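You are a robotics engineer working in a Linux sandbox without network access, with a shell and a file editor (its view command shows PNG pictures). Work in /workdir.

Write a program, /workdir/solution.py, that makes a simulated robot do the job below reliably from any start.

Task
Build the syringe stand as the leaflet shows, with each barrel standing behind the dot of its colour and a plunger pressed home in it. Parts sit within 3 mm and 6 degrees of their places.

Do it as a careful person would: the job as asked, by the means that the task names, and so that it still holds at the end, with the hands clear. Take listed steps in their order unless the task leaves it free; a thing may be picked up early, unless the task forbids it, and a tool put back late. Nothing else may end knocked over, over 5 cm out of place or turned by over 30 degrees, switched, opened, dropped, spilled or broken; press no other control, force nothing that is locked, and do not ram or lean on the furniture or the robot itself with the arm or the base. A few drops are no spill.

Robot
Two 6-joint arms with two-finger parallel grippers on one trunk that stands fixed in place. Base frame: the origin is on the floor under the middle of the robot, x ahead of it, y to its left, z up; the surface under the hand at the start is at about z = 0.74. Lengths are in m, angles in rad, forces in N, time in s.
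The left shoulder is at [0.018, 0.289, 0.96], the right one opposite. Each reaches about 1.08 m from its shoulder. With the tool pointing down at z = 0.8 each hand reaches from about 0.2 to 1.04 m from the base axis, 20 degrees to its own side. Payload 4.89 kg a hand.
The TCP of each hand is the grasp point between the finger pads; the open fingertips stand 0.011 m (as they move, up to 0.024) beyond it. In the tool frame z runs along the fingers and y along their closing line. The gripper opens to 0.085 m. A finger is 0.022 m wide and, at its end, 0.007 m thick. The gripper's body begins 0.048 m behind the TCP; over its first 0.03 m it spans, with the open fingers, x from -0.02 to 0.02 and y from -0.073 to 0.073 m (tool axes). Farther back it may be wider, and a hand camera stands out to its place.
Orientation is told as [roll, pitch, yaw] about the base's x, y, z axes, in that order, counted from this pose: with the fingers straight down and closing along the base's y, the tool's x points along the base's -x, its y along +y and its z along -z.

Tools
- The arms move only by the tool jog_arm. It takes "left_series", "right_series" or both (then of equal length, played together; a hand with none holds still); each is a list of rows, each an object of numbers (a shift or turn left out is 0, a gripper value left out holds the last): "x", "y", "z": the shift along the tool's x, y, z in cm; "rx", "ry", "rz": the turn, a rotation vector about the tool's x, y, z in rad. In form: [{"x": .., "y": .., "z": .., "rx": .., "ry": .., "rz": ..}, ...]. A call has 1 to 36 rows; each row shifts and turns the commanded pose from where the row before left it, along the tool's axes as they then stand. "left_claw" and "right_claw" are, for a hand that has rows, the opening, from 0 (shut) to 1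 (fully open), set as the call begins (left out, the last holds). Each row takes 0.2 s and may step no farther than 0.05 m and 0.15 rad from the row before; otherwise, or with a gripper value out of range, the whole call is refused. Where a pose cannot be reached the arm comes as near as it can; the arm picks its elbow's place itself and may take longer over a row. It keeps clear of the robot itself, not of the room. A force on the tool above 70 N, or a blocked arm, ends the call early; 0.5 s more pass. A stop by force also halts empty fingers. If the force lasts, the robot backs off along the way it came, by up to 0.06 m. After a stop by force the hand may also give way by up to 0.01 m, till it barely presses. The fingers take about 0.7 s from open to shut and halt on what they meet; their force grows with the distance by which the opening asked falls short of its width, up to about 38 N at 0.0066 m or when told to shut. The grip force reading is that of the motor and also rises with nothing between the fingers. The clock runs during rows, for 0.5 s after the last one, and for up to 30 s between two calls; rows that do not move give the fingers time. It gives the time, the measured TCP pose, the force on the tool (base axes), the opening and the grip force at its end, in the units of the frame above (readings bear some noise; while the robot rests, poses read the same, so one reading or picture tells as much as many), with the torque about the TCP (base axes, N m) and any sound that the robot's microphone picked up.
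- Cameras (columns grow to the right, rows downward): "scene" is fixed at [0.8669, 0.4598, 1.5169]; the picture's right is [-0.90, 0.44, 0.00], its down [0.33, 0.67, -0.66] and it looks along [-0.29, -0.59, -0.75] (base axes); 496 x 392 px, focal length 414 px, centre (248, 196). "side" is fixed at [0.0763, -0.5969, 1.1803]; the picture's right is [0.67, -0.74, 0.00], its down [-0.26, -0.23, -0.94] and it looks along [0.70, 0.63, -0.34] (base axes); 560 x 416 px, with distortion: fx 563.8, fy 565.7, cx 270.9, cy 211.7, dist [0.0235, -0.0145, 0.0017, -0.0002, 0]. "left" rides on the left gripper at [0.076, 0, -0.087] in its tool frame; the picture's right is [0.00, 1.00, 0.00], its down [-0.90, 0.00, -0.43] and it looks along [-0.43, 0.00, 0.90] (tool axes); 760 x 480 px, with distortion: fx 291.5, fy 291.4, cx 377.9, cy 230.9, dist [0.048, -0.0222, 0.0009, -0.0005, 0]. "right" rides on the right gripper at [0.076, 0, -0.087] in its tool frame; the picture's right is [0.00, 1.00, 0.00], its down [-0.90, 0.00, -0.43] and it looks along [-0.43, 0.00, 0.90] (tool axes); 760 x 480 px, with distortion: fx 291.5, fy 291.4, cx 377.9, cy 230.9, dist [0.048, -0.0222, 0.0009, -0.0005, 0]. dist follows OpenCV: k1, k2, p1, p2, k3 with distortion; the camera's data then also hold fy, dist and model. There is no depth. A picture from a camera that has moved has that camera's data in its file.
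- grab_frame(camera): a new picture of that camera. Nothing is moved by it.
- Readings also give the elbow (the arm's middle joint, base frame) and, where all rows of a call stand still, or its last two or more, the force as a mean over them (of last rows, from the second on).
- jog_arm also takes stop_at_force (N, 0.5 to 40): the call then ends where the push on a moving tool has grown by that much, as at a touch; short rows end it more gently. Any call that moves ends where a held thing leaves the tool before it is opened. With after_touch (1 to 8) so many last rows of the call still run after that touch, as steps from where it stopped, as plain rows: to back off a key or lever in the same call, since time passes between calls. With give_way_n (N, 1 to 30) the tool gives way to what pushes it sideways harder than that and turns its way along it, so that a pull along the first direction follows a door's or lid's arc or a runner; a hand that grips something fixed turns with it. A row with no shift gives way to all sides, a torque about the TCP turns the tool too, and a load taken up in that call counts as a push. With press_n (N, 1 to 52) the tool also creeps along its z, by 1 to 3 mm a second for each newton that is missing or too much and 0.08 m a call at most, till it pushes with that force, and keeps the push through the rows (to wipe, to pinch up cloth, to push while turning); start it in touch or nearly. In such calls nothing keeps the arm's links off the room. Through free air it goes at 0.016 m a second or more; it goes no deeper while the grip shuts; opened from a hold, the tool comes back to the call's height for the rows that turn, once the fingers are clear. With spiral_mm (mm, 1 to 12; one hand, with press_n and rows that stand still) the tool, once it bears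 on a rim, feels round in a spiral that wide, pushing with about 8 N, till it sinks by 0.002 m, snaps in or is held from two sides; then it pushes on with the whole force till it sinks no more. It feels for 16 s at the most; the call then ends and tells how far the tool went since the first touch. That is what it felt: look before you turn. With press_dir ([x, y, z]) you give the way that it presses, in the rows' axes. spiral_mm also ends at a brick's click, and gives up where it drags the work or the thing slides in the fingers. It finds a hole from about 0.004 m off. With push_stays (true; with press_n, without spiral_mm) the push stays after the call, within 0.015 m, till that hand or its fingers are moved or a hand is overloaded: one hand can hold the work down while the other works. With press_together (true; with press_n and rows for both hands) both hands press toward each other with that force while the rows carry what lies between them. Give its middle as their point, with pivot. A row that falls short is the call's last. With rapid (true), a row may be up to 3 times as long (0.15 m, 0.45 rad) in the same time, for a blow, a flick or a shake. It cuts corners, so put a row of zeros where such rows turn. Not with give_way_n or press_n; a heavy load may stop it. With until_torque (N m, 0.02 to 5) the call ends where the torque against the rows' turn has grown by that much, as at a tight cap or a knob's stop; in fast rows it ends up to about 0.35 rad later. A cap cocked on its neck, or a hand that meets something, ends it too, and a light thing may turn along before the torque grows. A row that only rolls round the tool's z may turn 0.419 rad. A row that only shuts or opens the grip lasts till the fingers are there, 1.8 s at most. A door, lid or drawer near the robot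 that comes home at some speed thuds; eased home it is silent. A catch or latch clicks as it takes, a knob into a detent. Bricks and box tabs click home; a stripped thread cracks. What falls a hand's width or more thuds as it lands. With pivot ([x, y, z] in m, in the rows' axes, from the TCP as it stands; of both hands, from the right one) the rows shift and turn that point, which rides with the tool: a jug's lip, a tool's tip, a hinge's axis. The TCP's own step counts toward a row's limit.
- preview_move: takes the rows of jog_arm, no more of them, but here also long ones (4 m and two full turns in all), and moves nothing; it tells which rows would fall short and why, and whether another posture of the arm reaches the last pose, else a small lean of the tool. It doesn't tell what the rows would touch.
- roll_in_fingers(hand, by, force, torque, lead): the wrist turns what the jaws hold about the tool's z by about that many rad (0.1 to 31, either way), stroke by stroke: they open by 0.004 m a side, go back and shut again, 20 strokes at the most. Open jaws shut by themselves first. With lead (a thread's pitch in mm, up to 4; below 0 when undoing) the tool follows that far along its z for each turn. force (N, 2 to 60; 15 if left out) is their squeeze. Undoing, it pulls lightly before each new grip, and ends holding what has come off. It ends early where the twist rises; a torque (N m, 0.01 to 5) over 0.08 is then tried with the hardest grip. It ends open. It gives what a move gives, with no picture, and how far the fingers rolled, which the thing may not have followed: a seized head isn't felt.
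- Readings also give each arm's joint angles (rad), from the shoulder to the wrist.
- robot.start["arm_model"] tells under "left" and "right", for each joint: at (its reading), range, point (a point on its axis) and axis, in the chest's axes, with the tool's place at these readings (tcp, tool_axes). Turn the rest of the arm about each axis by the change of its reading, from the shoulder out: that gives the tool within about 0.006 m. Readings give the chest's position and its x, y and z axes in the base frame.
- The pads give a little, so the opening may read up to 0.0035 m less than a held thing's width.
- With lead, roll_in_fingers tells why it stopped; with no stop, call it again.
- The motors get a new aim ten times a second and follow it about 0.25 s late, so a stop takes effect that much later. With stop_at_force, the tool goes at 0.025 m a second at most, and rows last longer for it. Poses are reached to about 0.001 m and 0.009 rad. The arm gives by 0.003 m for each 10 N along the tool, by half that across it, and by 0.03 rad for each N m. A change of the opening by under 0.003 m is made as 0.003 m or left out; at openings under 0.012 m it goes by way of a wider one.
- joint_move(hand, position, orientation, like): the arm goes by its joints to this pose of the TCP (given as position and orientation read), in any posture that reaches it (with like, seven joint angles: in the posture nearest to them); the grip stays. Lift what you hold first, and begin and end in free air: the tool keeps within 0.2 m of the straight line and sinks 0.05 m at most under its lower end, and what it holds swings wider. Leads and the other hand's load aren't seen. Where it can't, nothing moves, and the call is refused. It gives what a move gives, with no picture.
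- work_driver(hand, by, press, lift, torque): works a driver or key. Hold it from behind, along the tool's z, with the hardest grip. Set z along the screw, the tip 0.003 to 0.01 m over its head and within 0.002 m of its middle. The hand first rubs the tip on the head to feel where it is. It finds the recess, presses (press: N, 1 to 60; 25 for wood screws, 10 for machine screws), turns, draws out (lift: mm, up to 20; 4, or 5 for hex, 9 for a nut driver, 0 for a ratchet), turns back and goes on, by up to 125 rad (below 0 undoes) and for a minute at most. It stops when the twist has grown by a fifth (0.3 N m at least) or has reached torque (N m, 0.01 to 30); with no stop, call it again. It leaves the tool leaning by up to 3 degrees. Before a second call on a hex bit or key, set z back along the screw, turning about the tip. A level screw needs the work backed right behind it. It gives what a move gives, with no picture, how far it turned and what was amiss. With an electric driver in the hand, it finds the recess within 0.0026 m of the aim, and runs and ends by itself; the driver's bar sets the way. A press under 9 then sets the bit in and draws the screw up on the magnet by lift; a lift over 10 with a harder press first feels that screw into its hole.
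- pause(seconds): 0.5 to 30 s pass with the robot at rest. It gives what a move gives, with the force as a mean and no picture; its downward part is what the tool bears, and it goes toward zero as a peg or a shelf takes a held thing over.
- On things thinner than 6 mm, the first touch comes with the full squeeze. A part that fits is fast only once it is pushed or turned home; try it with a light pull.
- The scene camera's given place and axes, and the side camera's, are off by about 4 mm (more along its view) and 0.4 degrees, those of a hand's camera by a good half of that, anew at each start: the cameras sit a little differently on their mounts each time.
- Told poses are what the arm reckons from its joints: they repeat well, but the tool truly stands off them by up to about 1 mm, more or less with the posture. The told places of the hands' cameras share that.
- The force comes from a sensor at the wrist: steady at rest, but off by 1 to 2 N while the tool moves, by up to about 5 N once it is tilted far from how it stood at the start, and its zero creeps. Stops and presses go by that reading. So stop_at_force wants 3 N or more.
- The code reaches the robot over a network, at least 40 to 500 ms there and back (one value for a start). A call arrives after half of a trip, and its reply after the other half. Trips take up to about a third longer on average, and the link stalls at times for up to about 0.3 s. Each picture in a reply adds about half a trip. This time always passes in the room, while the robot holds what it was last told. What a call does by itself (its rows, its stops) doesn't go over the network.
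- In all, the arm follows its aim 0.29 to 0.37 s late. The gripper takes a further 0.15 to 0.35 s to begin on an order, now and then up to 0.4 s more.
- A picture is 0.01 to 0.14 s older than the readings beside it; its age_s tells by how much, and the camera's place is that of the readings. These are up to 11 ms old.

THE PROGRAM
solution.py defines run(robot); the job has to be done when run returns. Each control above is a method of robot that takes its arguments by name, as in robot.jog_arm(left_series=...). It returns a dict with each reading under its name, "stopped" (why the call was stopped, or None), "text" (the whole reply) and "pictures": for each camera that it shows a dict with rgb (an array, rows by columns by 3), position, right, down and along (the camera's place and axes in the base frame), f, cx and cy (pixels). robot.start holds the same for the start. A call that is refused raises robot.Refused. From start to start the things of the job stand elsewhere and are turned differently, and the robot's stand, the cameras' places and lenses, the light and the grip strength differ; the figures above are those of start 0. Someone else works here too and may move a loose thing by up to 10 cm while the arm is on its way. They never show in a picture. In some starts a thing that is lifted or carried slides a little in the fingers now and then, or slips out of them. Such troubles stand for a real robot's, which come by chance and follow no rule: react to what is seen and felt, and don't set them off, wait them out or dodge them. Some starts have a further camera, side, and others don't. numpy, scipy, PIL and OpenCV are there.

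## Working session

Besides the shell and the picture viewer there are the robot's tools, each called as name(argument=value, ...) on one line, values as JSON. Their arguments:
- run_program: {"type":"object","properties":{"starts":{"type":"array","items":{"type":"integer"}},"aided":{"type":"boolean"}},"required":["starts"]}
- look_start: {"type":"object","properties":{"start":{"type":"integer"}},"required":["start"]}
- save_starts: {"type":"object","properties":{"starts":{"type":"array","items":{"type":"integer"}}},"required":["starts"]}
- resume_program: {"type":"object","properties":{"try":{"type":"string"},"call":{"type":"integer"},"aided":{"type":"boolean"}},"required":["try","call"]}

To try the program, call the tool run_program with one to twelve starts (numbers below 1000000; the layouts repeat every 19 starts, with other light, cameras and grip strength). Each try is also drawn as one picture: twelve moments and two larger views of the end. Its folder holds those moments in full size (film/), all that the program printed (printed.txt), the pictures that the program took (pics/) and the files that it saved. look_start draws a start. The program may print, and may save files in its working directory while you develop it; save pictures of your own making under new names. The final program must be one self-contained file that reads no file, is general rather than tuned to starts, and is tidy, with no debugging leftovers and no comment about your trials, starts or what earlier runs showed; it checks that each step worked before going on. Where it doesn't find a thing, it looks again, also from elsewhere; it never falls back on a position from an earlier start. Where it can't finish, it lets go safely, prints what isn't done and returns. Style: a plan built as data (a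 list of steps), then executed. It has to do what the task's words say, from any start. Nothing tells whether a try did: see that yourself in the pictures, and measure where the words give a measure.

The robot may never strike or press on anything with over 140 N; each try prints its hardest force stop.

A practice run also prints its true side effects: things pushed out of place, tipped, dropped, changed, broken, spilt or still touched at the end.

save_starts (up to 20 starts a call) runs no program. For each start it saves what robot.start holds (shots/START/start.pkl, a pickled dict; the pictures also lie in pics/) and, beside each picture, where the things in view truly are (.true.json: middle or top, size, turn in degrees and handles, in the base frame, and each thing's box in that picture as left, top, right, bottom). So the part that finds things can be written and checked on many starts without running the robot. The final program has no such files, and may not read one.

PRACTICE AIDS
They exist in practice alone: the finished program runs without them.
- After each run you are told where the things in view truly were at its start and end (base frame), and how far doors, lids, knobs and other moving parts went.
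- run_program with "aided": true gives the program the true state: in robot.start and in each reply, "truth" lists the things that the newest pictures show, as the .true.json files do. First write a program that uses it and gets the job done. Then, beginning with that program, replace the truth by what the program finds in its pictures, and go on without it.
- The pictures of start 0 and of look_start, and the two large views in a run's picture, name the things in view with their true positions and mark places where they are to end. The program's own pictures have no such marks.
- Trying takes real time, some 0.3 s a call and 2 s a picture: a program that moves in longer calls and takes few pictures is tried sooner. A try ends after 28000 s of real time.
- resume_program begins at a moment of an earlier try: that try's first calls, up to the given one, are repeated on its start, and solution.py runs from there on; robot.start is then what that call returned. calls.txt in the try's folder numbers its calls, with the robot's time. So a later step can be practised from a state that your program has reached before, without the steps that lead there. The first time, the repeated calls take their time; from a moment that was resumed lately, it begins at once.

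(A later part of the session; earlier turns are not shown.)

```bash
cd /workdir && cat dev/src/60_hand.py dev/src/70_workplace.py
```

```text
# ---------------------------------------------------------------------------------------------------- moving a hand

class Setback(Exception):
    """Something did not go as planned; the work is taken up again from what is then seen."""


class Hand:
    """One arm with its gripper and camera. The rows of a call count from the commanded pose, so that is tracked."""

    def __init__(self, robot, side, readings):
        self.robot, self.side, self.readings = robot, side, readings
        self.sign = 1 if side == "left" else -1
        self.arm = Arm(robot.start["arm_model"][side], np.array(robot.start["chest position"]))
        self.arm_error, self.mount_error = np.zeros(3), np.eye(4)
        self.pose = self.aim = self.told_pose()
        self.mount = inverse(self.pose) @ camera_pose(robot.start["pictures"][side])
        self.middle = 0.0           # where the fingers meet along the tool's y, as the camera sees it
        self.other = self.load = self.table_tone = None
        self.sounds, self.slipped = [], False

    def told_pose(self):
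        return tool_pose(self.arm_error + self.readings[self.side + "_position"], self.readings[self.side + "_orientation"])

    def correct(self, by):
        """Counts all poses of this arm as shifted from now on."""
        self.arm_error, self.pose, self.aim = self.arm_error + by, shifted(self.pose, by), shifted(self.aim, by)

    @property
    def opening(self):
        return self.readings[self.side + "_opening"]

    @property
    def holds_load(self):
        return self.opening > 0.65 * GRIP_WIDTH[self.load.kind] and not self.slipped

    @property
    def load_solids(self):
        return placed_solids(self.load.kind, self.load.place) if self.load else []

    def rods(self, pose):
        """The whole arm at this tool pose as (start, end, radius), for the other hand to keep away from."""
        return self.arm.posture(pose)[1] + [(pose[:3, 3], backed(pose, self.arm.tool)[:3, 3], 0.07)]

    def solids(self, pose):
        """What the other hand's camera may see of this arm."""
        neck = [(backed(pose, 0.095)[:3, 3], backed(pose, self.arm.tool + 0.05)[:3, 3], 0.045),
                (*carry(pose, [(0.03, 0, -0.115), (0.1, 0, -0.095)]), 0.02)]
        return gripper_solids(pose, self.opening) + [rod_solid(*rod) for rod in neck + self.arm.posture(pose)[1]]

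    def look(self):
        picture = self.robot.grab_frame(camera=self.side)["pictures"][self.side]
        self.pose = shifted(camera_pose(picture), self.arm_error) @ inverse(self.mount)
        view = View(picture, self, gripper_solids(self.pose, self.opening) + self.other.solids(self.other.pose))
        if self.table_tone is None:
            self.table_tone = table_tone(view)
        return view

    def follow(self, poses, opening=None, **options):
        """Plays one row for each pose; tells why the motion was stopped, if it was."""
        if opening is not None:
            options[self.side + "_claw"] = float(np.clip(opening / FULL_OPENING, 0, 1))
        for first in range(0, len(poses), 36):
            way = [self.aim] + poses[first:first + 36]
            steps = [inverse(a) @ b for a, b in zip(way, way[1:])]
            rows = [dict(zip(("x", "y", "z", "rx", "ry", "rz"),
                             [*map(float, step[:3, 3] * 100), *map(float, Rotation.from_matrix(step[:3, :3]).as_rotvec())]))
                    for step in steps]
            try:
                reply = self.robot.jog_arm(**{self.side + "_series": rows}, **options)
            except self.robot.Refused as refusal:
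                raise Setback(f"a move of the {self.side} hand was refused: {refusal}") from refusal
            self.readings.update(reply)
            self.sounds.append(str(reply.get("heard")))
            self.pose, stopped = self.told_pose(), reply["stopped"] or ""
            self.aim = self.pose if "measured one" in stopped else nearest_on_way(way, self.pose) if stopped else way[-1]
            self.slipped = "left the tool" in stopped
            if self.load and not self.holds_load:
                raise Setback(f"the {self.load.name} has slipped out")
            if stopped:
                return stopped
        return None

    def move(self, *goals, last=-UP, step=0.04, **options):
        """Goes through free air. The arm lands most exactly after short rows, so the way ends in such along `last`."""
        for _ in range(2):
            way = [self.aim]
            for goal in (*goals[:-1], shifted(goals[-1], -0.006 * last)):
                way += between(way[-1], goal, step, 0.14) + [goal]
            stopped = self.follow(way[1:-1] + between(way[-1], goals[-1], 0.003, 0.14) + [goals[-1]], **options)
            distance, turn = apart(self.pose, self.aim), turn_between(self.pose, self.aim)
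            self.aim, goals = frame(self.pose[:3, 3], (self.pose if turn > 0.012 else self.aim)[:3, :3]), goals[-1:]
            if stopped or distance > 0.02:
                break
            if distance < 0.004 and turn < 0.03:
                return
        raise Setback(f"the {self.side} hand did not get where it should: {stopped or 'it fell short'}")

    def feel(self, *goals, force, step=0.004):
        """Goes on until the push has grown by the force; tells whether it has."""
        return bool(self.follow(along([self.aim, *goals], step, 0.05), stop_at_force=force))

    def feel_round(self, force):
        """Presses what it holds downward and circles until it sinks into its hole."""
        self.press_down([self.aim] * 3, press_n=force, spiral_mm=2)

    def press_along(self, way, force):
        self.press_down([self.aim] * 3 + between(self.aim, shifted(self.aim, way), 0.003, 1), press_n=force)

    def press_down(self, poses, **options):
        self.follow(poses, press_dir=[float(k) for k in -self.aim[2, :3]], **options)
        self.aim = self.pose

    def jaws(self, opening):
        """Sets the opening and waits until the fingers are at rest."""
        self.follow([self.aim] * 4, opening)
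        for _ in range(3):
            if abs(self.opening - opening) < 0.003 or self.readings[self.side + "_gripper_force"] > 12:
                break
            self.follow([self.aim] * 2, opening)


def nearest_on_way(way, pose):
    """After a stop the commanded pose lies on the way, as far along as the tool got."""
    nearest = min([way[0]] + along(way, 0.0005, 0.01), key=lambda p: apart(p, pose) + 0.05 * turn_between(p, pose))
    return nearest if apart(nearest, pose) < 0.003 and turn_between(nearest, pose) < 0.03 else pose


# ---------------------------------------------------------------------------------------------------- finding one's way

PARTS = ("post", "rail", "barrel", "plunger")
STILL_THERE = 0.52                  # the least merit of a thing that has stayed in its place
# Poses of the left hand, which the right one mirrors: position, tilt, heading.
PARKED = (((0.38, 0.36, 1.06), 0, 0), ((0.66, 0.42, 1.1), 0, -10), ((0.24, 0.42, 1.06), -10, 20))
OVERVIEWS = ((((0.46, 0.24, 1.13), 22, -8), ((0.62, 0.20, 1.13), 20, -25)),
             (((0.42, 0.38, 1.15), 28, -20), ((0.70, 0.30, 1.17), 10, -55)))
CALIBRATION = ((10, -10), (0, -70), (0, 60), (40, -25), (25, 20))
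CLOSE_LOOKS = ((25, 25), (5, -45), (35, 75), (45, -5), (45, 40))


def mirrored(hand, position, tilt, heading):
    return tool_pose(np.multiply(position, (1, hand.sign, 1)), (0, -tilt * DEG, hand.sign * heading * DEG))


def kit():
    """The things to be found, in groups: one that stands on the table, and what it bears."""
    groups = [[Thing(kind, np.eye(4))] for kind in ("base", "block", "block", "rest", "leaflet")]
    for block in groups[1:3]:
        block += [Thing(kind, level(*place), block[0]) for kind, *place in BLOCK_SLOTS]
    groups[3].append(Thing("rail", level(0, 0, REST_HEIGHT), groups[3][0]))
    return groups


class Workplace:
    """The two hands, what is known of the things, and the ways to move among them and to look at them."""

    def __init__(self, robot):
        readings = dict(robot.start)
        self.hands = left, right = [Hand(robot, side, readings) for side in ("left", "right")]
        left.other, right.other = right, left
        self.things, self.lost, self.holes = [], [], {}
        self.base = self.area = None
        self.sides, self.anchor = (-0.65, 0.65), np.eye(4)

    def all(self, *kinds):
        return [thing for thing in self.things if thing.kind in kinds]

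    def group(self, thing):
        return [thing] + [other for other in self.things if other is not thing and other.rides_on(thing)]

    def room(self, *without, rods=(), slack=0.0):
        return Room([thing for thing in self.things if thing not in without], self.sides, rods, slack)

    # ------------------------------------------------------------------------------------------------ getting about

    def lifted_clear(self, hand, pose, extra=0.0):
        return raised(pose, max(0, CLEAR_HEIGHT + extra - hand_low(pose, hand.opening, hand.load_solids)))

    def route(self, hand, goal, other_at):
        """The corners of a free way to the goal, if there is one. Longer ways lead over the tops of the parts."""
        room = self.room(hand.load, rods=hand.other.rods(other_at))

        def gap(pose):
            spare, links = hand.arm.posture(pose)
            return min(room.gap(pose, hand.opening, hand.load_solids), room.arm_gap(pose, links)) if spare > 0.003 else -1

        def over(pose, extra, back):
            inward = (hand.arm.shoulder - pose[:3, 3]) * (1, 1, 0)
            return shifted(self.lifted_clear(hand, pose, extra), back * inward / np.linalg.norm(inward))

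        ways = [[goal]] if apart(hand.aim, goal) < 0.03 else []
        ways += [[over(hand.aim, extra, back * (k & 1)), over(goal, extra, back * (k >> 1)), goal]
                 for extra in (0, 0.05, 0.14) for back, k in ((0, 0), (0.04, 1), (0.04, 2), (0.04, 3), (0.12, 3))]
        ways += [[way[0], shifted(between(*way[:2], apart(*way[:2]) / 2 + 1e-4, 9)[0], (0, hand.sign * out, 0)), *way[1:]]
                 for out in (0.06, 0.14) for way in ways[-15::5]]
        first, last, best = gap(hand.aim), gap(goal), (-0.003, None)
        for way in ways if last > 0 else ():
            worst = np.inf
            for pose in along([hand.aim] + way, 0.012, 0.1):
                needed = min(0.012, first + apart(pose, hand.aim) / 8, last + apart(pose, goal) / 8)
                worst = min(worst, gap(pose) - needed)
                if worst < best[0]:
                    break
            if worst > -0.0005:
                return way
            best = max(best, (worst, way), key=lambda entry: entry[0])
        return best[1]

    def travel(self, hand, goal, last=-UP):
        """Takes the hand to the goal, and gently where that lies among the parts. An idle hand in the way goes aside."""
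        other, way = hand.other, self.route(hand, goal, hand.other.aim)
        for place in (mirrored(other, *pose) for pose in PARKED if not other.load):
            if way is None and (aside := self.route(other, place, hand.aim)) and (way := self.route(hand, goal, place)):
                other.move(*aside)
        if way is None:
            raise Setback(f"there is no free way for the {hand.side} hand")
        if len(way) > 1 and way[-2][2, 3] > goal[2, 3] + 0.01 and self.lifted_clear(hand, goal)[2, 3] > goal[2, 3]:
            hand.move(*way[:-1])
            hand.move(goal, last=last, step=0.005, stop_at_force=7)
        else:
            hand.move(*way, last=last)

    def park(self, hand):
        self.travel(hand, mirrored(hand, *PARKED[0]))

    def vantage(self, hand, tool, point):
        """A pose, turned like the tool pose, at which the hand is clear of the parts and its camera sees the point."""
        pose, (_, pitch, heading) = self.lifted_clear(hand, tool, 0.007), tool_angles(tool)
        ahead, eye = np.array([np.cos(heading), np.sin(heading), 0]), (pose @ hand.mount)[:3, 3]
        back = np.clip((eye[2] - point[2]) * np.tan(min(7 * DEG - pitch, 70 * DEG)) - (point - eye) @ ahead, 0, 0.1)
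        room, inward = self.room(hand.load), (hand.arm.shoulder - point) * (1, 1, 0)
        if hand.load and hand.load.kind == "rail":      # it would hide what lies right under it
            pose = shifted(pose, 0.075 * pose[:3, 1] * np.sign(pose[:3, 1] @ inward))
        for inset, share, lift in itertools.product((0, 0.03, 0.06, 0.1, 0.15, 0.2), (1, 0.5, 0), (0, 0.06, 0.12)):
            goal = shifted(pose, inset * inward - share * back * ahead + lift * UP)
            gap, reach = room.margins(hand.arm, [(goal, max(hand.opening, 0.05))], hand.load_solids)
            if gap > 0.01 and reach > 0.015:
                return goal
        return None

    def stand_off(self, hand, tool, point):
        goal = self.vantage(hand, tool, point)
        if goal is None:
            raise Setback(f"the {hand.side} hand has no place to look from")
        if hand.other.aim[2, 3] < 1.0 and not hand.other.load:
            self.park(hand.other)
        self.travel(hand, goal)

    # ------------------------------------------------------------------------------------------------ looking round

    def overview(self, poses):
        views = []
        for pose, hand in itertools.product(poses, self.hands):
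            if not hand.load:
                self.travel(hand, mirrored(hand, *pose))
                views.append(hand.look())
        return views

    def survey(self):
        """Finds all things and reads their colours."""
        views = []
        for hand in self.hands:
            hand.move(raised(hand.aim, max(0, 1.08 - hand.aim[2, 3])), last=UP)
        for poses in OVERVIEWS:
            self.things, missing = [], []
            views += self.overview(poses)
            self.area = table_top(views)
            self.sides = GROUND[self.area > 0, 1].min() - 0.08, GROUND[self.area > 0, 1].max() + 0.08
            for group in kit():
                found = search(views, group, self.things, self.area, (group[0].kind == "leaflet", 0))
                (self.things if found else missing).extend(group)
            if not missing:
                break
        if any(thing.kind != "leaflet" for thing in missing):
            raise Setback(f"the {missing[0].name} was not found")
        self.base, barrels = self.things[0], self.all("barrel")
        colours, _ = best_match(np.array([[shows(views, barrel, self.things, c) for c in COLOURS] for barrel in barrels]))
        for barrel, colour in zip(barrels, colours):
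            barrel.colour = colour
        close, places = [], []
        for hand in self.hands:
            close += self.calibrate(hand)
            places.append(self.base.pose[:3, 3])
        agreed = np.r_[np.mean(places, axis=0)[:2], TABLE]
        self.base.place = frame(agreed, self.base.pose[:3, :3])
        for hand, place in zip(self.hands, places):
            hand.correct(agreed - place)
        colours, agreement = best_match(dot_colours(close, self.base, self.things))
        if agreement < 0.3:
            raise Setback("the dots on the base could not be read")
        self.holes = dict(zip(colours, BARREL_HOLES))
        for thing in self.all("block", "rest", "leaflet"):
            fit(views, self.group(thing), self.things, thing.pose, on_table(4, 1))

    def calibrate(self, hand):
        """Finds how the camera sits on the hand, from pictures of the base taken from several sides."""
        views, middle = [], carry(self.base.pose, SLAB * UP)
        for tilt, heading in CALIBRATION:
            self.stand_off(hand, mirrored(hand, middle * (1, hand.sign, 1), tilt, heading), middle)
            views.append(hand.look())
        hand.mount_error = np.eye(4)
        fit(views, [self.base], self.things, self.base.pose, on_table(6, 2))
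        fit(views, [self.base], self.things, self.base.pose, on_table(3, 1), calibrate=True)
        if min(fit([view], [self.base], self.things, self.base.pose, on_table(0.3, 0.1) / 3, strict=True) for view in views) < 0.35:
            hand.mount_error = np.eye(4)
            raise Setback("the base did not stay where it was")
        return views

    def close_views(self, point):
        """Pictures of a spot from two sides, as far as they can be had, taken by the nearer free hand."""
        hand = min((hand for hand in self.hands if not hand.load), key=lambda hand: -hand.sign * point[1])
        if hand.opening < 0.07:
            hand.jaws(FULL_OPENING)
        views = []
        for tool in (mirrored(hand, point * (1, hand.sign, 1), *slant) for slant in CLOSE_LOOKS):
            if len(views) < 2 and self.vantage(hand, tool, point) is not None:
                self.stand_off(hand, tool, point)
                views.append(hand.look())
        return views

    def measure(self, views, thing, spread, pivot=None, turns=(0,)):
        """Measures anew where a thing is; tells whether the pictures show it about where it was. While the fit is poor,
        it is tried with the thing turned about its axis."""
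        place, pivot = thing.place, frame(thing.middle) if pivot is None else pivot
        group, found = [member for member in self.group(thing) if not member.in_barrel], [(STILL_THERE, place)]
        for turn in turns:
            thing.place = place @ level(0, 0, 0, turn * DEG)
            merit = fit(views, group, self.things, pivot, spread) * shows(views, thing, self.things) ** 0.25
            found.append((merit - 0.06 * bool(turn), thing.place))
            if merit > 0.75:
                break
        merit, thing.place = max(found, key=lambda entry: entry[0])
        return merit > STILL_THERE

    def measure_standing(self, views, part):
        """The same for a part in a block or in the stand, with the play that it has there. One that is found within
        the measuring error of its seat's height is counted as sitting right down."""
        if part.in_barrel:
            return covers_bore(views, part, self.things)
        lean, turn = (0.4 if part.kind == "rail" else 1.5) * DEG, {"barrel": 7, "rail": 0.5}.get(part.kind, 0) * DEG
        spread = np.array([0.0007, 0.0007, 0.002 if part.holder is self.base else 0.0005, lean, lean, turn])
        pivot = part.pose @ frame(min(0.03, LENGTH[part.kind] / 2) * UP)
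        found = self.measure(views, part, spread, pivot, (0, 30, -30, 60, -60, 90) if part.kind == "barrel" else (0,))
        x, y, z = part.place[:3, 3]
        if part.holder is self.base and z < SEATED[part.kind] + 0.003:
            part.place = frame((x, y, SEATED[part.kind]), part.place[:3, :3])
            if part.kind == "rail" and lean_of(part.place) < 1.5 * DEG:
                part.place = level(x, y, SEATED["rail"], yaw_of(part.place))
        return found

    def track(self, views, thing, spread=None):
        if not (self.measure_standing(views, thing) if spread is None else self.measure(views, thing, spread)):
            if thing.kind in PARTS:
                self.lose(thing)
            raise Setback(f"the {thing.name} is not where it was")

    # ------------------------------------------------------------------------------------------------ finding again

    def lose(self, part):
        self.things.remove(part)
        self.lost.append(part)

    def take_stock(self):
        """Looks for what has been moved or dropped, from other places too if need be."""
        views = []
        for poses in OVERVIEWS:
            views += self.overview(poses)
            missing = [thing for thing in self.all("base", "block", "leaflet") if not self.find_again(views, thing)]
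            for part in list(self.lost):
                self.seek(views, part)
            if not self.lost and all(thing.kind == "leaflet" for thing in missing):
                break

    def find_again(self, views, thing):
        group = self.group(thing)
        near = self.area * within(0.2, thing.middle)
        return (self.measure(views, thing, on_table(4, 1.5))
                or search(views, group, [other for other in self.things if other not in group], near, thing.pose[:2, 1]))

    def seek(self, views, part):
        """Looks for a lost part where it last stood, then wherever its colour shows."""
        self.lost.remove(part)
        self.things.append(part)
        found = False
        try:
            found = self.find_standing(views, part) or self.find_loose(views, part)
        finally:
            if not found:
                self.lose(part)

    def find_standing(self, views, part):
        if part.stand:
            part.stands.insert(0, (part.holder, part.place))
        for part.holder, part.place in part.stands:
            close = part.stand and shows(views, part, self.things) > FOUND and self.close_views(part.middle)
            if close and self.measure(close, part.stand, on_table(3, 1)) and self.measure_standing(close, part):
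                return True
        part.put(part.pose, None)
        return False

    def find_loose(self, views, part):
        known, merit = [thing for thing in self.things if thing is not part], 0
        area, found = cv2.erode(self.area, np.ones((13, 13))), [(merit, part.place)]
        for _ in range(4):
            contrast, spot, _ = max(likely_lines(views, part, known, area), key=lambda line: line[0])
            if contrast < 0.08:
                break
            if len(close := self.close_views(spot)) == 2:
                for _, middle, direction in likely_lines(close, part, known, within(0.04, spot)):
                    found.append(fit_loose(close, part, self.things, middle, direction))
            merit, part.place = max(found, key=lambda entry: entry[0])
            if merit > 0.62:
                break
            area = area * (1 - within(0.035, spot))
        return merit > 0.42

    # ------------------------------------------------------------------------------------------------ two views

    def watch(self, hand, tool, seat):
        """Takes the idle hand to where its camera sees the seat from the side while this hand works there."""
        watcher, point = hand.other, np.r_[seat[:2, 3], TABLE + 0.11]
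        room = self.room(hand.load, rods=[rod for pose in (hand.aim, tool, raised(tool, 0.09), self.lifted_clear(hand, tool))
                                          for rod in hand.rods(pose)])
        in_way = solids_of(self.things, but=hand.load) + hand.solids(raised(tool, 0.06))
        sights = [carry(seat, grid([0], [0], spaced(0.04, 0.16, 0.01))), carry(self.base.pose, patches("base") + 0.002 * UP)]

        def cost(pose, least=0.02):
            eye, gaze = (pose @ watcher.mount)[:3, 3], backed(pose, -0.1)[:3, 3] - pose[:3, 3]
            gap, reach = room.margins(watcher.arm, [(pose, FULL_OPENING)])
            if gap < least or reach < least or turn_between(pose, watching(watcher, point, point - eye)) > 9 * DEG:
                return np.inf
            hidden = sum(np.mean(first_hit(eye, points - eye, in_way) < 1) for points in sights)
            return 1.5 * np.cos(np.arctan2(gaze[1], gaze[0]) - tool_angles(tool)[2]) ** 2 + hidden + 4 * np.linalg.norm(point - eye)

        options = [watching(watcher, point, distance * tool_pose((0, 0, 0), (0, -slant * DEG, heading * DEG))[:3, 2])
                   for distance in (0.33, 0.39, 0.47) for slant in (50, 38) for heading in range(-150, 151, 15)]
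        staying = cost(watcher.aim) - 0.3
        for price, pose in sorted(((cost(pose), pose) for pose in options), key=lambda option: option[0]):
            if price >= staying:
                break
            if way := self.route(watcher, pose, hand.aim):
                watcher.move(*way)
                break
        if np.isinf(cost(watcher.aim, 0.015)):
            raise Setback(f"the {watcher.side} hand has no place to watch from")
        if watcher.opening < 0.07:
            watcher.jaws(FULL_OPENING)

    def first_views(self, hand):
        """The watcher measures the base. The arms disagree a little, so its picture is then anchored on as much of the
        stand as the working hand sees."""
        own, side = hand.look(), hand.other.look()
        self.track([side], self.base, on_table(4, 1.5))
        watched = self.base.pose
        self.measure([own], self.base, on_table(1.5, 0.4))
        self.anchor = side.correction = self.base.pose @ inverse(watched)
        return [own, side]

    def views(self, hand):
        """New pictures from both hands, the watcher's anchored as before."""
        own, side = hand.look(), hand.other.look()
        side.correction = self.anchor
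        self.track([own, side], self.base, on_table(1.5, 0.5))
        return [own, side]

    def measure_load(self, hand, views):
        """Measures how the part lies between the fingers; it may have slid there or swung round the grip."""
        part, held, found = hand.load, hand.load.pose, []
        across, axis = hand.pose[:3, 1], held[:3, 2]
        pivot = frame(backed(hand.pose, -0.012)[:3, 3],
                      Rotation.align_vectors([axis, across], [UP, (0, 1, 0)], (10, 1))[0].as_matrix())
        spread = np.array([0.002, 0.001, 0.003, 0.5 * DEG, 3 * DEG, (0.5 if part.kind == "rail" else 1.5) * DEG])
        near = [(0, 0), (0.005, 0), (0, -7), (0, 7)]
        far = [(0.002, swing * side) for swing in range(14, 64, 7) for side in (-1, 1)]
        if part.kind == "post":                         # held at its middle, it only slides
            spread[4], near, far = 0.7 * DEG, near[:2], [(0.01, 0), (0.015, 0), (0.02, 0)]
        for guesses in (near, far):
            for slide, swing in guesses:
                part.put(pivot @ nudge([0, 0, -slide, 0, swing * DEG, 0]) @ inverse(pivot) @ held, hand)
                fit(views, [part], self.things, pivot, spread * (2, 1, 2, 1, 1, 1))
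                merit = fit(views, [part], self.things, pivot, spread / 2, strict=True) ** 2 * shows(views, part, self.things) ** 0.5
                found.append((merit * (1 if slide or swing else 1.1), part.place))
            merit, part.place = max(found, key=lambda entry: entry[0])
            if merit > 0.66:
                break
        if merit < 0.2:
            part.put(held, hand)
            raise Setback(f"the {part.name} cannot be made out in the hand")
        hand.middle = (part.place[:3, 3] + part.place[:3, 2] * carry(inverse(part.pose), pivot[:3, 3])[2])[1]


def watching(hand, point, sight):
    """The tool pose at which the hand's camera sees the point along the line of sight, well clear of the fingers."""
    tool = tool_pose((0, 0, 0), (0, 10 * DEG - np.arctan2(np.hypot(*sight[:2]), -sight[2]), np.arctan2(sight[1], sight[0])))
    return shifted(tool, point - sight - (tool @ hand.mount)[:3, 3])
```

```bash
cd /workdir && cat dev/src/80_job.py dev/src/90_plan.py; cat dev/hooks.py dev/drops.py dev/build.sh
```

```text
# ---------------------------------------------------------------------------------------------------- the skills

SQUARE = 3.5 * DEG                  # how far a flange may be turned from the line of the rail
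PRESS_FORCES = (14, 24, 38)         # tried in turn until the plunger snaps
GIVE = 0.00045                      # of the arm, for each newton, with some to spare
PRESS_POINT = (0.010, 0, 0.0235)    # the edge of the shut fingertips, in the tool frame


@dataclass(eq=False)
class Step:
    """Something to do with a part whose seat lies so far along the base, once some other steps are done."""
    action: str
    part: Thing
    hole: float = 0.0
    after: tuple = ()
    done: bool = False
    setbacks: int = 0

    def __str__(self):
        return f"{self.action.replace('_', ' ')} the {self.part.name}"


class Builder(Workplace):
    """What the hands can do with the parts. Each action checks its result and raises Setback if that is amiss."""

    def __init__(self, robot):
        super().__init__(robot)
        self.chance = np.random.default_rng(0)

    def whim(self, step):
        """A random cost, so that a step that has failed is tried in another way."""
        return self.chance.uniform(0, 0.4 * step.setbacks)

    def seat(self, step):
        return self.base.pose @ level(step.hole, HOLE_ROW, SEATED[step.part.kind])

    def mate(self, step):
        """The part that this one goes into: the rail for a barrel, a barrel for a plunger."""
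        return step.after[0].part if step.part.kind in ("barrel", "plunger") else None

    def mouth(self, step):
        """The seat, shifted by the play that the rail or the barrel has taken."""
        seat, mate = self.seat(step), self.mate(step)
        if mate is None:
            return seat
        if mate.kind == "barrel":
            offset = carry(mate.pose, LENGTH["barrel"] * UP) - seat[:3, 3]
        else:
            offset = min(carry(mate.pose, grid(BARREL_HOLES, [0], [0])) - seat[:3, 3], key=np.linalg.norm) / 2
        return shifted(seat, offset * (1, 1, 0))

    def settled(self, step, pose):
        """The holder and the place of the part when it is built in at this pose. A plunger follows its barrel."""
        if step.part.kind == "plunger":
            return self.mate(step), frame((SEATED["plunger"] - SEATED["barrel"]) * UP)
        return self.base, inverse(self.base.pose) @ pose

    def offset(self, step):
        """How far the part is beside its place, and how far over it."""
        offset = step.part.middle - carry(self.seat(step), LENGTH[step.part.kind] / 2 * UP)
        return np.hypot(*offset[:2]), offset[2]

    def sits(self, step):
        """Whether the part is in its place; a plunger may still stand high."""
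        beside, over = self.offset(step)
        tilt = (1.5 if step.part.kind == "rail" else 4) * DEG
        return beside < 0.0035 and (over < 0.003 or step.part.kind == "plunger") and lean_of(step.part.pose) < tilt

    def skew(self, part):
        return wrap(yaw_of(part.pose) - yaw_of(self.base.pose), np.pi)

    # ------------------------------------------------------------------------------------------------ taking and leaving

    def take_hold(self, hand, part, grip, width):
        """Looks at the part from above and from close by, and shuts the fingers on it."""
        stand = part.stand or part
        self.stand_off(hand, part.pose @ grip, np.r_[part.middle[:2], min(part.middle[2], TABLE + SLAB)])
        hand.jaws(width + JAW_PLAY[part.kind])
        views = [hand.look()]
        self.track(views, stand, on_table(4, 1.5 if stand.kind not in RODS else 5))
        self.travel(hand, backed(part.pose @ grip, APPROACH), last=(part.pose @ grip)[:3, 2])
        views.append(hand.look())
        latest = views[1:] if part.stand or in_sight(views[1], part, self.things) else views
        self.track(latest, stand, on_table(1, 0.3 if stand.kind not in RODS else 2))
        if stand is not part:
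            self.track(views, part)
        tool = part.pose @ grip @ frame((0, -hand.middle, 0))
        blocked = hand.feel(backed(tool, APPROACH - 0.005), tool, force=8) and apart(hand.pose, tool) > (0.004 if part.stand else 0.007)
        if not blocked:
            hand.jaws(0)
        if blocked or abs(hand.opening - width) > 0.004:
            if hand.opening < 0.004:
                part.put(part.pose, None)
            hand.jaws(width + JAW_PLAY[part.kind])
            hand.move(backed(tool, APPROACH), last=-tool[:3, 2], step=0.01)
            self.lose(part)
            raise Setback(f"the fingers {'met something on their way to' if blocked else 'did not close on'} the {part.name}")

    def fetch(self, hand, part, grip):
        self.take_hold(hand, part, grip, GRIP_WIDTH[part.kind])
        out = part.pose[:3, 2] if lean_of(part.pose) < 30 * DEG else UP
        depth = (ENTRY if part.stand is self.base else DRAW_OUT)[part.kind]
        slide = self.room(part).slide_out(part)
        part.stands = [(part.holder, part.place)] if part.stand else []
        part.put(part.pose, hand)
        hand.load = part
        if slide.any():
            hand.feel(raised(hand.aim, 0.002), shifted(hand.aim, slide + 0.002 * UP), force=8)
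        hand.move(shifted(hand.aim, (depth + 0.01) * out), last=out, step=0.015)

    def release(self, hand, pose, holder, way):
        part, hand.load = hand.load, None
        hand.jaws(GRIP_WIDTH[part.kind] + 0.7 * JAW_PLAY[part.kind])
        part.put(pose, holder)
        hand.move(*way, last=-hand.aim[:3, 2], step=0.006)

    def lay_down(self, hand, step):
        """Lays the part on a free spot of the table, from where it can be taken up in a better way."""
        part, room = hand.load, self.room(hand.load)
        length = part.place[:3, 0 if part.kind == "rail" else 2]
        spots = GROUND[::20, ::20][cv2.erode(self.area, np.ones((61, 61)), borderValue=0)[::20, ::20] > 0]
        options = []
        for spot, heading in itertools.product(spots, range(-120, 121, 30)):
            tool = tool_pose((*spot, 0), (0, np.arctan(length[2] / length[0]), heading * DEG))
            tool = raised(tool, TABLE + 0.003 - hand_low(tool, hand.opening, hand.load_solids))
            free = box_gap(room.points * (1, 1, 0) + TABLE * UP, placed_solids(part.kind, tool @ part.place))
            if free > 0.03 and hand.arm.posture(tool)[0] > 0.03:
                cost = heading_cost(hand.arm, tool, part.kind) + 2 * apart(tool, hand.aim) - 15 * min(free, 0.1)
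                options.append((cost + self.whim(step), tool))
        tools = [tool for _, tool in sorted(options, key=lambda option: option[0])[:40]
                 if np.isfinite(risk(*room.margins(hand.arm, [(tool, 0.03), (raised(tool, 0.04), 0.03)])))]
        if not tools:
            raise Setback(f"there is no place for the {part.name} on the table")

        def lying(tool):
            return Thing(part.kind, raised(tool @ part.place, TABLE - lowest(tool @ part.place, SOLIDS[part.kind])))

        tool = next((tool for tool in tools[:12] if choose_grip(self.hands, room, lying(tool), self.seat(step))[0]), tools[0])
        self.travel(hand, raised(tool, 0.01))
        hand.feel(raised(tool, -0.008), force=3, step=0.002)
        part.stands = []
        self.release(hand, lying(tool).pose, None, [backed(raised(hand.aim, 0.002), APPROACH)])
        self.look_after(part)

    def drag(self, step):
        """Presses on a part that no grip fits round, and draws it toward more room with the shut fingertips."""
        part = step.part
        hand, tool, way = choose_drag(self.hands, self.room(part), part, lambda: self.whim(step))
        if part.stand or hand is None:
            self.lose(part)
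            raise Setback(f"no grip on the {part.name} has room")
        grip = inverse(part.pose) @ tool
        self.stand_off(hand, tool, part.middle)
        self.track([hand.look()], part, on_table(3, 3))
        hand.jaws(0)
        tool = part.pose @ grip
        self.travel(hand, raised(tool, 0.008))
        if hand.feel(raised(tool, -0.005), force=4, step=0.002):
            hand.press_along(way, force=4)
        hand.move(raised(hand.aim, 0.03), last=UP, step=0.01)
        self.look_after(part)

    def look_after(self, part):
        """Finds a part that has just been left lying."""
        self.lose(part)
        self.seek(self.close_views(part.middle), part)

    # ------------------------------------------------------------------------------------------------ building in

    def build_in(self, step):
        part = step.part
        if part.holder not in self.hands and part not in self.lost and (part.in_barrel or self.sits(step)):
            part.holder, part.place = self.settled(step, part.pose)
            return
        hand = self.pick_up(step)
        self.bring(hand, step)
        for attempt in range(4):
            self.line_up(hand, step)
            if self.insert(hand, step, attempt):
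                return self.let_go(hand, step)
            hand.move(raised(hand.aim, ENTRY[part.kind] + HOVER - self.offset(step)[1]), last=UP, step=0.015)
            self.measure_load(hand, self.views(hand))
        raise Setback(f"the {part.name} does not go in")

    def pick_up(self, step):
        """Gets the part into a hand, held so that it can be built in."""
        part = step.part
        if part.holder in self.hands and part not in self.lost:
            if step.setbacks % 3 and self.seated_tool(part.holder, step, required=False) is not None:
                return part.holder
            self.lay_down(part.holder, step)
        for _ in range(4):
            if part in self.lost:
                raise Setback(f"the {part.name} cannot be found")
            hand, grip = self.grip_for(step, self.seat(step))
            if hand:
                self.fetch(hand, part, grip)
                return hand
            hand, grip = self.grip_for(step, None)
            if hand:
                self.fetch(hand, part, grip)
                self.lay_down(hand, step)
            else:
                self.drag(step)
        raise Setback(f"no grip on the {part.name} has room")

    def grip_for(self, step, seat):
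        """A hand and a grip for the part, if need be with scant room. A loose post or rail is alike both ways up."""
        part = step.part
        places = [part.place]
        if part.kind in ("post", "rail") and not part.holder:
            places.append(part.place @ nudge([0, 0, LENGTH[part.kind], np.pi, 0, 0]))
        for slack, part.place in itertools.product((0, 0.0015), places):
            hand, grip = choose_grip(self.hands, self.room(part, slack=slack), part, seat, lambda: self.whim(step))
            if hand:
                break
        return hand, grip

    def seated_tool(self, hand, step, required=True):
        """The tool pose at which the part, held as it is, would sit in its place."""
        grip, mouth = inverse(hand.load.place), self.mouth(step)
        cost, turn = placing_risk(hand.arm, self.room(hand.load, slack=0.003), hand.load.kind, mouth, grip)
        if np.isfinite(cost):
            return mouth @ level(0, 0, 0, turn) @ grip
        if required:
            raise Setback(f"the {hand.load.name} cannot be built in as it is held")

    def bring(self, hand, step):
        tool = self.seated_tool(hand, step)
        step.part.stands.append(self.settled(step, tool @ step.part.place))
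        self.stand_off(hand, tool, np.r_[self.seat(step)[:2, 3], TABLE + SLAB])
        self.watch(hand, tool, self.seat(step))
        views = self.first_views(hand)
        if self.mate(step):
            self.track(views, self.mate(step))
        self.measure_load(hand, views)

    def line_up(self, hand, step):
        """Holds the part upright just over its place, as both cameras see it."""
        for attempt in range(4):
            hover = raised(self.seated_tool(hand, step), ENTRY[step.part.kind] + HOVER)
            if attempt and apart(hover, hand.pose) < 0.003 and turn_between(hover, hand.pose) < 0.6 * (1 + attempt) * DEG:
                return
            watching_from = hand.other.aim
            self.travel(hand, hover)
            if hand.other.aim is not watching_from:
                raise Setback("the watching hand had to make way")
            self.measure_load(hand, self.views(hand))

    def insert(self, hand, step, attempt):
        """Lowers the part into its place; tells whether it went in far enough to be let go. A post and the rail are
        set right down; the others drop the last bit, since the fingers have no room lower down."""
        part, drops = hand.load, step.part.kind in ("barrel", "plunger")
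        height = release_height(part.kind, inverse(part.place))
        aside = (self.mouth(step)[:3, 3] - carry(part.pose, 0.029 * (part.kind == "barrel") * UP)) * (1, 1, 0)
        goal = shifted(hand.aim, aside + (height - self.offset(step)[1] - 0.003 * (not drops)) * UP)
        if not hand.feel(shifted(hand.aim, aside - 0.003 * UP), goal, force=4, step=0.0025) and drops:
            return True
        if part.kind == "post" and self.offset(step)[1] > 0.003:
            hand.feel(goal, force=11, step=0.0006)
        if self.offset(step)[1] > height + 0.003 and (part.kind == "post" or attempt > 1):
            hand.feel_round(8 if part.kind == "post" else 4)
        self.measure_load(hand, self.views(hand))
        beside, over = self.offset(step)
        return beside < 0.005 and over < height + (0.008 if drops else 0.003)

    def let_go(self, hand, step):
        part = hand.load
        holder, place = self.settled(step, self.mouth(step) @ level(0, 0, 0, yaw_of(part.pose) - yaw_of(self.base.pose)))
        self.release(hand, holder.pose @ place, holder, way_out(part.kind, hand.aim))
        self.track(self.views(hand), part)
        if not (part.in_barrel or self.sits(step)):
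            self.lose(part)
            raise Setback(f"the {part.name} does not sit right")

    # ------------------------------------------------------------------------------------------------ finishing

    def inspect(self, step):
        """Looks at the stand from above and measures the barrels and plungers in it."""
        views = self.close_views(carry(self.base.pose, (0, HOLE_ROW, 0.07)))
        self.track(views, self.base, on_table(4, 1.5))
        for part in self.all("barrel", "plunger"):
            if part.stand is self.base:
                self.track(views, part)

    def square(self, step):
        """Turns a barrel until its flange lies along the rail."""
        part = step.part
        if abs(self.skew(part)) < SQUARE:
            return
        room = self.room(*(thing for thing in self.all("barrel", "plunger") if apart(thing.pose, part.pose) < 0.04))
        options = []
        for hand, (cost, grip, width) in itertools.product(self.hands, turning_grips()):
            tools = [part.pose @ level(0, 0, 0, -share * self.skew(part)) @ grip for share in (0, 0.5, 1)]
            stations = [(backed(tool, back), width + JAW_PLAY["barrel"]) for tool in tools for back in (0, APPROACH)]
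< truncated lines 296-315 >
...40, 20), range(-60, 61, 15)):
            tool = aimed(top, tilt * DEG, heading * DEG, 0) @ frame(np.negative(PRESS_POINT))
            cost = (abs(tilt - 30) / 30 + heading_cost(hand.arm, tool, "plunger") + 2 * abs(top[1] - hand.arm.shoulder[1])
                    + risk(*room.margins(hand.arm, [(tool, 0.0), (raised(tool, 0.03), 0.0)])))
            options.append((cost + self.whim(step), hand, tool))
        _, hand, tool = min(options, key=lambda option: option[0])
        grip = inverse(step.part.pose) @ tool
        self.stand_off(hand, tool, np.r_[top[:2], TABLE + SLAB])
        views = [hand.look()]
        self.track(views, self.base, on_table(4, 1.5))
        self.track(views, step.part)
        hand.jaws(0)
        tool = step.part.pose @ grip @ frame((0, -hand.middle, 0))
        self.travel(hand, raised(tool, 0.0095))
        hand.sounds.clear()
        for force in PRESS_FORCES:
            firm = hand.feel(raised(tool, -0.002 - GIVE * force), force=force, step=0.001)
            if snapped := "snap" in "".join(hand.sounds):
                break
        over = carry(hand.pose, PRESS_POINT)[2] - self.seat(step)[2, 3] - LENGTH["plunger"]
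        hand.move(raised(tool, 0.025), last=UP)
        if not (snapped or firm and over < 0.002 and step.setbacks):
            raise Setback("the plunger did not snap home")

    # ------------------------------------------------------------------------------------------------ setbacks

    def get_clear(self):
        """Lifts both hands from among the parts and takes them aside."""
        for hand in self.hands:
            if hand.load and not hand.holds_load:
                hand.load.put(hand.load.pose, None)
                self.lose(hand.load)
                hand.load = None
            if self.lifted_clear(hand, hand.aim)[2, 3] > hand.aim[2, 3] + 0.002:
                hand.follow(between(hand.aim, self.lifted_clear(hand, hand.aim), 0.015, 0.1))
        for hand in sorted(self.hands, key=lambda hand: hand.load is not None):
            self.park(hand)

    def recover(self):
        self.get_clear()
        self.take_stock()


# ---------------------------------------------------------------------------------------------------- the plan

MOST_SETBACKS = 8                   # at any one step
MOST_IN_ALL = 40


def make_plan(builder):
    """The steps in the leaflet's order. Parts that stand in front in their block are taken first."""
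    def right_to_left(holes):
        return sorted(holes, key=lambda x: carry(builder.base.pose, (x, 0, 0))[1])

    posts = sorted(builder.all("post"), key=lambda post: post.pose[1, 3])
    posts = [Step("build_in", post, hole) for post, hole in zip(posts, right_to_left(POST_HOLES))]
    rail = Step("build_in", builder.all("rail")[0], after=tuple(posts))
    barrels = sorted(builder.all("barrel"), key=lambda barrel: barrel.place[1, 3])
    barrels = {builder.holes[barrel.colour]: Step("build_in", barrel, builder.holes[barrel.colour], (rail,)) for barrel in barrels}
    plungers = sorted(builder.all("plunger"), key=lambda plunger: (plunger.holder.pose[1, 3], plunger.place[1, 3]))
    holes = np.array(right_to_left(BARREL_HOLES))[[1, 0, 2, 3]]
    plungers = [Step("build_in", plunger, hole, (barrels[hole],)) for plunger, hole in zip(plungers, holes)]

    def truing():
        return [Step("inspect", builder.base, after=(rail,))] + [Step("square", s.part, s.hole, (s,)) for s in barrels.values()]

    return [*posts, rail, *barrels.values(), *truing(), *plungers, *(Step("press", s.part, s.hole, (s,)) for s in plungers), *truing()]


def next_step(plan, hands):
    """The first step that can be done. Among its like, one whose part is in a hand or that has failed less comes first."""
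    ready = [step for step in plan if not step.done and step.setbacks < MOST_SETBACKS and all(s.done for s in step.after)]
    alike = itertools.takewhile(lambda step: (step.action, step.part.kind) == (ready[0].action, ready[0].part.kind), ready)
    return min(alike, key=lambda step: (step.part.holder not in hands, step.setbacks // 2), default=None)


def reopen(plan, builder):
    """Steps whose part is out of its place have to be done again, and so has all that follows from them."""
    for step in plan:
        if step.action == "build_in" and (step.part in builder.lost or step.part.stand is not builder.base):
            step.done = False
        step.done &= all(other.done for other in step.after)


def attempt(what, action, *arguments):
    try:
        action(*arguments)
    except Setback as setback:
        print(f"Setback while trying to {what}: {setback}.")
        return False
    return True


def run(robot):
    builder = Builder(robot)
    if not any(attempt("find the parts", builder.survey) for _ in range(4)):
        print("Nothing is done: the parts were not found.")
        return
    plan = make_plan(builder)
    while (step := next_step(plan, builder.hands)) and sum(step.setbacks for step in plan) < MOST_IN_ALL:
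        step.done = attempt(step, getattr(builder, step.action), step)
        if not step.done:
            step.setbacks += 1
            any(attempt("look round", builder.recover) for _ in range(3))
            reopen(plan, builder)
        if step.setbacks == MOST_SETBACKS and step.part.holder in builder.hands:
            attempt(f"lay down the {step.part.name}", builder.lay_down, step.part.holder, step)
    attempt("take the hands away", builder.get_clear)
    undone = [str(step) for step in plan if not step.done]
    print("Not done: " + ", ".join(undone) + "." if undone else "The stand is built.")


# ======================================================================== dev hooks
import pickle, time, traceback, functools
NAMES={'base':'syringe stand base','block':'drying block','rail':'stand rail','post':'stand post','barrel':'syringe barrel','plunger':'syringe plunger','rest':'rail rest'}
class D: shots=[]; truth={}; log=open('log.txt','w'); job=None; step=''; where=[]; now=0; calls=0; fits=[]; mute=0
def L(*a): print('%6.1f %3d'%(D.now,D.calls),*a,file=D.log,flush=True)
def mid(t): return carry(t.pose,(0,0,{'base':.018,'block':.018,'rest':.006}.get(t.kind,LENGTH.get(t.kind,0)/2)))
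def true_of(t):
    m=[u for u in D.truth.get('now',[]) if u['name']==NAMES.get(t.kind)]
    return min(m,key=lambda u:np.linalg.norm(u['centre']-mid(t))) if m else None
def err(t):
    u=true_of(t)
    if u is None: return ''
    e=mid(t)-u['centre']; s='err %5.1f %5.1f %5.1f'%tuple(e*1e3)
    b=D.job.base
    if t.kind in PARTS and b is not None and true_of(b) is not None and np.linalg.norm(mid(t)-mid(b))<.3: s+=' rel %5.1f %5.1f %5.1f'%tuple((e-mid(b)+true_of(b)['centre'])*1e3)
    if t.kind in('base','block','rail','barrel'): s+=' dyaw %.1f'%(wrap(yaw_of(t.pose)-u['yaw']*DEG,np.pi)/DEG)
    if t.kind in PARTS: s+=' lean %.1f/%s'%(lean_of(t.pose)/DEG,u['tilt'])
    return s
class Spy:
    def __init__(s,r): s.r=r; s.start=r.start; s.Refused=r.Refused
    def __getattr__(s,k):
        f=getattr(s.r,k)
        def g(**kw):
            rep=f(**kw); D.calls+=1; D.now=rep.get('time',D.now) or D.now
            if k=='grab_frame' and 'truth' in rep:
                D.truth[kw['camera']]=(D.calls,rep['truth'])
                D.truth['now']=list({(u['name'],tuple(u['centre'])):u for side in('left','right') if side in D.truth and D.truth[side][0]>=D.calls-1 for u in D.truth[side][1]}.values())
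            if rep.get('stopped') or rep.get('heard'):
                side='left' if 'left_series' in kw else 'right'
                L('      *',str(rep.get('stopped'))[15:].replace('the force on the tool changed by as much as was asked','F').replace("; the commanded pose now lies on the row's line, as far along as the tool got",'')[:90],rep.get('heard') or '',rep.get(side+'_force'),rep.get(side+'_position'))
            return rep
        return g
def wrapm(cls,name,after=None,before=None):
    f=getattr(cls,name)
    @functools.wraps(f)
    def g(self,*a,**k):
        if before: before(self,*a,**k)
        D.where.append(name)
        try:
            r=f(self,*a,**k)
        except Setback as e:
            if not getattr(e,'told',0): e.told=1; L('!!!!',name,e,'fits',np.round(D.fits[-3:],2))
            raise
        finally: D.where.pop()
        if after: after(self,r,*a,**k)
        return r
    setattr(cls,name,g)
_fit=fit
def fit(*a,**k):
    q=_fit(*a,**k); D.fits.append(q); return q
_shows=shows
def shows(*a,**k):
    q=_shows(*a,**k); D.fits.append(q); return q
def qs(): return 'q %.2f c %.2f'%tuple(D.fits[-2:])
def shot(h,v):
    th=D.job.things
    D.shots.append(dict(tag='/'.join(D.where),step=D.step,side=h.side,call=D.calls,pic=D.pic,tool=h.pose,opening=h.opening,other=(h.other.pose,h.other.opening),truth=D.truth.get(h.side,(0,[]))[1],time=D.now,
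        mount_error=h.mount_error,arm_error=h.arm_error,table_tone=h.table_tone,anchor=D.job.anchor,solids=[(s.pose,s.half,s.round) for s in v.robot_solids],
        things=[(t.kind,t.colour,t.pose,th.index(t.holder) if isinstance(t.holder,Thing) else (t.holder.side if t.holder else None)) for t in th]))
_vi=View.__init__
def vi(self,picture,*a): D.pic=picture; _vi(self,picture,*a)
View.__init__=vi
wrapm(Hand,'look',lambda h,v:shot(h,v))
def ang(p): return '%.3f %.3f %.3f'%tuple(p[:3,3])+' r%.0f t%.0f h%.0f'%tuple(tool_angles(p)/DEG*(1,-1,1))
wrapm(Workplace,'survey',lambda s,r:[L('  ',t.name,err(t)) for t in s.all('base','block','rest','leaflet')])
wrapm(Workplace,'calibrate',lambda s,r,h:L('  calib',h.side,np.round(D.fits[-7:],2),np.round(h.mount_error[:3,3]*1e3,1),err(s.base)))
wrapm(Workplace,'measure',lambda s,r,v,t,*a,**k:L('    track',''.join(x.hand.side[0] for x in v),t.name,qs(),err(t),'skew %.1f'%(s.skew(t)/DEG) if t.kind=='barrel' and t.holder is s.base else '','' if r else 'MISSING'))
wrapm(Workplace,'track')
_cb=covers_bore
def covers_bore(*a):
    r=_cb(*a); L('    bore',r); return r
def ml(s,r,h,v):
    L('    load',len(D.fits)-D.n0,'q',np.round(np.array(D.fits[D.n0:]).reshape(-1,3)[:4,1:].ravel(),2),'moved %.1f %.1f'%(apart(D.p0,h.load.pose)*1e3,turn_between(D.p0,h.load.pose)/DEG),err(h.load),'op',h.opening,'mid %.1f'%(h.middle*1e3))
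def mlb(s,h,v): D.n0=len(D.fits); D.p0=h.load.pose
wrapm(Workplace,'measure_load',ml,mlb)
wrapm(Workplace,'watch',lambda s,r,h,*a:L('    watch',ang(h.other.aim)))
wrapm(Workplace,'seek',lambda s,r,v,p:L('  sought',p.name,'LOST' if p in s.lost else err(p),np.round(p.middle,3),np.round(D.fits[-6:],2)))
for n in('first_views','views','travel','stand_off','overview','close_views'): wrapm(Workplace,n)
wrapm(Builder,'take_hold',lambda s,r,h,p,g,*a:L('  fetched op',h.opening),lambda s,h,p,g,*a:L('  fetch',h.side,ang(p.pose@g),'ahead %.1f'%(1e3*np.linalg.norm(g[:2,3])/max(np.linalg.norm(g[:2,2]),1e-3))))
wrapm(Builder,'insert',lambda s,r,h,st,a:L('  insert',r,ang(h.pose),'height %.1f'%((st.part.pose[2,3]-s.seat(st)[2,3])*1e3)))
_ll=likely_lines
def likely_lines(*a):
    r=list(_ll(*a)); L('    lines',*['%.2f %s %s'%(c,np.round(m,3),np.round(d,2)) for c,m,d in r]); return r
_fl=fit_loose
def fit_loose(*a):
    r=_fl(*a); L('    loose %.2f'%r[0]); return r
wrapm(Hand,'press_along',lambda h,r,w,**k:L('    dragged',h.side,ang(h.pose),np.round(w,3)))
wrapm(Hand,'feel_round',None,lambda h,f:L('    spiral'))
def stepb(s,st): D.step=str(st); L('==',st,st.hole)
for n in ('build_in','square','press','inspect'):
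    if hasattr(Builder,n): wrapm(Builder,n,None,stepb)
for n in ('bring','line_up','let_go','recover','lay_down','take_stock','drag'):
    if hasattr(Builder,n): wrapm(Builder,n,None,(lambda n:lambda s,*a,**k:L('  '+n))(n))
D.setbacks=0; D.most=7
_attempt=attempt
def attempt(*a):
    r=_attempt(*a); D.setbacks+=not r
    if D.setbacks>D.most: raise RuntimeError('too many setbacks')
    return r
_init=Builder.__init__
def init(self,robot): D.job=self; _init(self,robot)
Builder.__init__=init
_run=run
def verdict(robot):
    T={}
    for c in('scene','left','right'):
        for u in robot.grab_frame(camera=c).get('truth',[]): T[u['name'],tuple(u['centre'])]=u
    T=list(T.values()); B=[u for u in T if u['name']==NAMES['base']]
    if not B: return
    b=level(*B[0]['centre'][:2],TABLE,B[0]['yaw']*DEG); out=[]; ok=True
    for kind,holes in(('post',POST_HOLES),('rail',(0,)),('barrel',BARREL_HOLES),('plunger',BARREL_HOLES)):
        for x in holes:
            c=carry(b,(x,HOLE_ROW,SEATED[kind]+LENGTH[kind]/2)); m=[u for u in T if u['name']==NAMES[kind]]
            if not m: out.append('?'); continue
            u=min(m,key=lambda u:np.linalg.norm(u['centre']-c)); d=np.linalg.norm(u['centre']-c)*1e3; y=wrap(u['yaw']*DEG-yaw_of(b),np.pi)/DEG if kind in('rail','barrel') else 0
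            ok&=bool(d<3 and abs(y)<6 and min(u['tilt'],180-u['tilt'])<6); out.append('%s%.1f'%(kind[:2],d)+('/%.0f'%y if kind=='barrel' else ''))
    print('VERDICT',ok,' '.join(out)); L('VERDICT',ok,' '.join(out))
def run(robot):
    robot=Spy(robot)
    try: _run(robot)
    except Exception as e:
        open('trace.txt','w').write(traceback.format_exc()); L('CRASH',repr(e)[:200]); print('CRASH',D.step,repr(e)[:200])
    finally:
        for s in D.shots: s['pic']=dict(s['pic'])
        pickle.dump(D.shots,open('shots.pkl','wb')); verdict(robot); L('cpu %.0f'%time.process_time())


# forced drops (dev): open the fingers at random moments of some steps
D.most=12; D.plan=None; D.nb=0
_follow=Hand.follow
def follow(self,poses,opening=None,**o):
    if D.plan is None:
        r=np.random.default_rng(int(abs(np.sum(self.robot.start['pictures']['scene']['rgb'][::50,::50].astype(int)))))
        D.plan={int(k):[r.choice(['lift','carry','carry','hover']),r.random()] for k in (r.integers(1,3),3,r.integers(4,8),r.integers(8,12))}; L('drops',D.plan)
    p=D.plan.get(D.nb)
    if p and self.load and opening is None:
        w=D.where; ph='lift' if 'fetch' in w else 'carry' if 'bring' in w else 'hover' if 'line_up' in w else ''
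        if ph==p[0] and len(poses)>2:
            del D.plan[D.nb]; k=1+int(p[1]*(len(poses)-1)); _follow(self,poses[:k],**o); L('  DROP',ph,self.load.name,np.round(self.load.middle,3)); print('forced drop',ph,self.load.name)
            z=[dict(x=0.)]*3
            self.robot.jog_arm(**{self.side+'_series':z,self.side+'_claw':float(GRIP_WIDTH[self.load.kind]+.008)/FULL_OPENING}); self.robot.jog_arm(**{self.side+'_series':z,self.side+'_claw':0.})
            poses=poses[k:]
    return _follow(self,poses,opening,**o)
Hand.follow=follow
wrapm(Builder,'fetch')
_bi=Builder.build_in; D.seen=[]
def build_in(self,step):
    if step not in D.seen: D.seen.append(step)
    D.nb=D.seen.index(step)+1; return _bi(self,step)
Builder.build_in=build_in
#!/bin/sh
# usage: build.sh [extra files]   (dev build with hooks);  build.sh final
cd /workdir
if [ "$1" = final ]; then cat dev/src/*.py > solution.py; else cat dev/src/*.py dev/hooks.py "$@" > solution.py; fi
python -m py_compile solution.py
```

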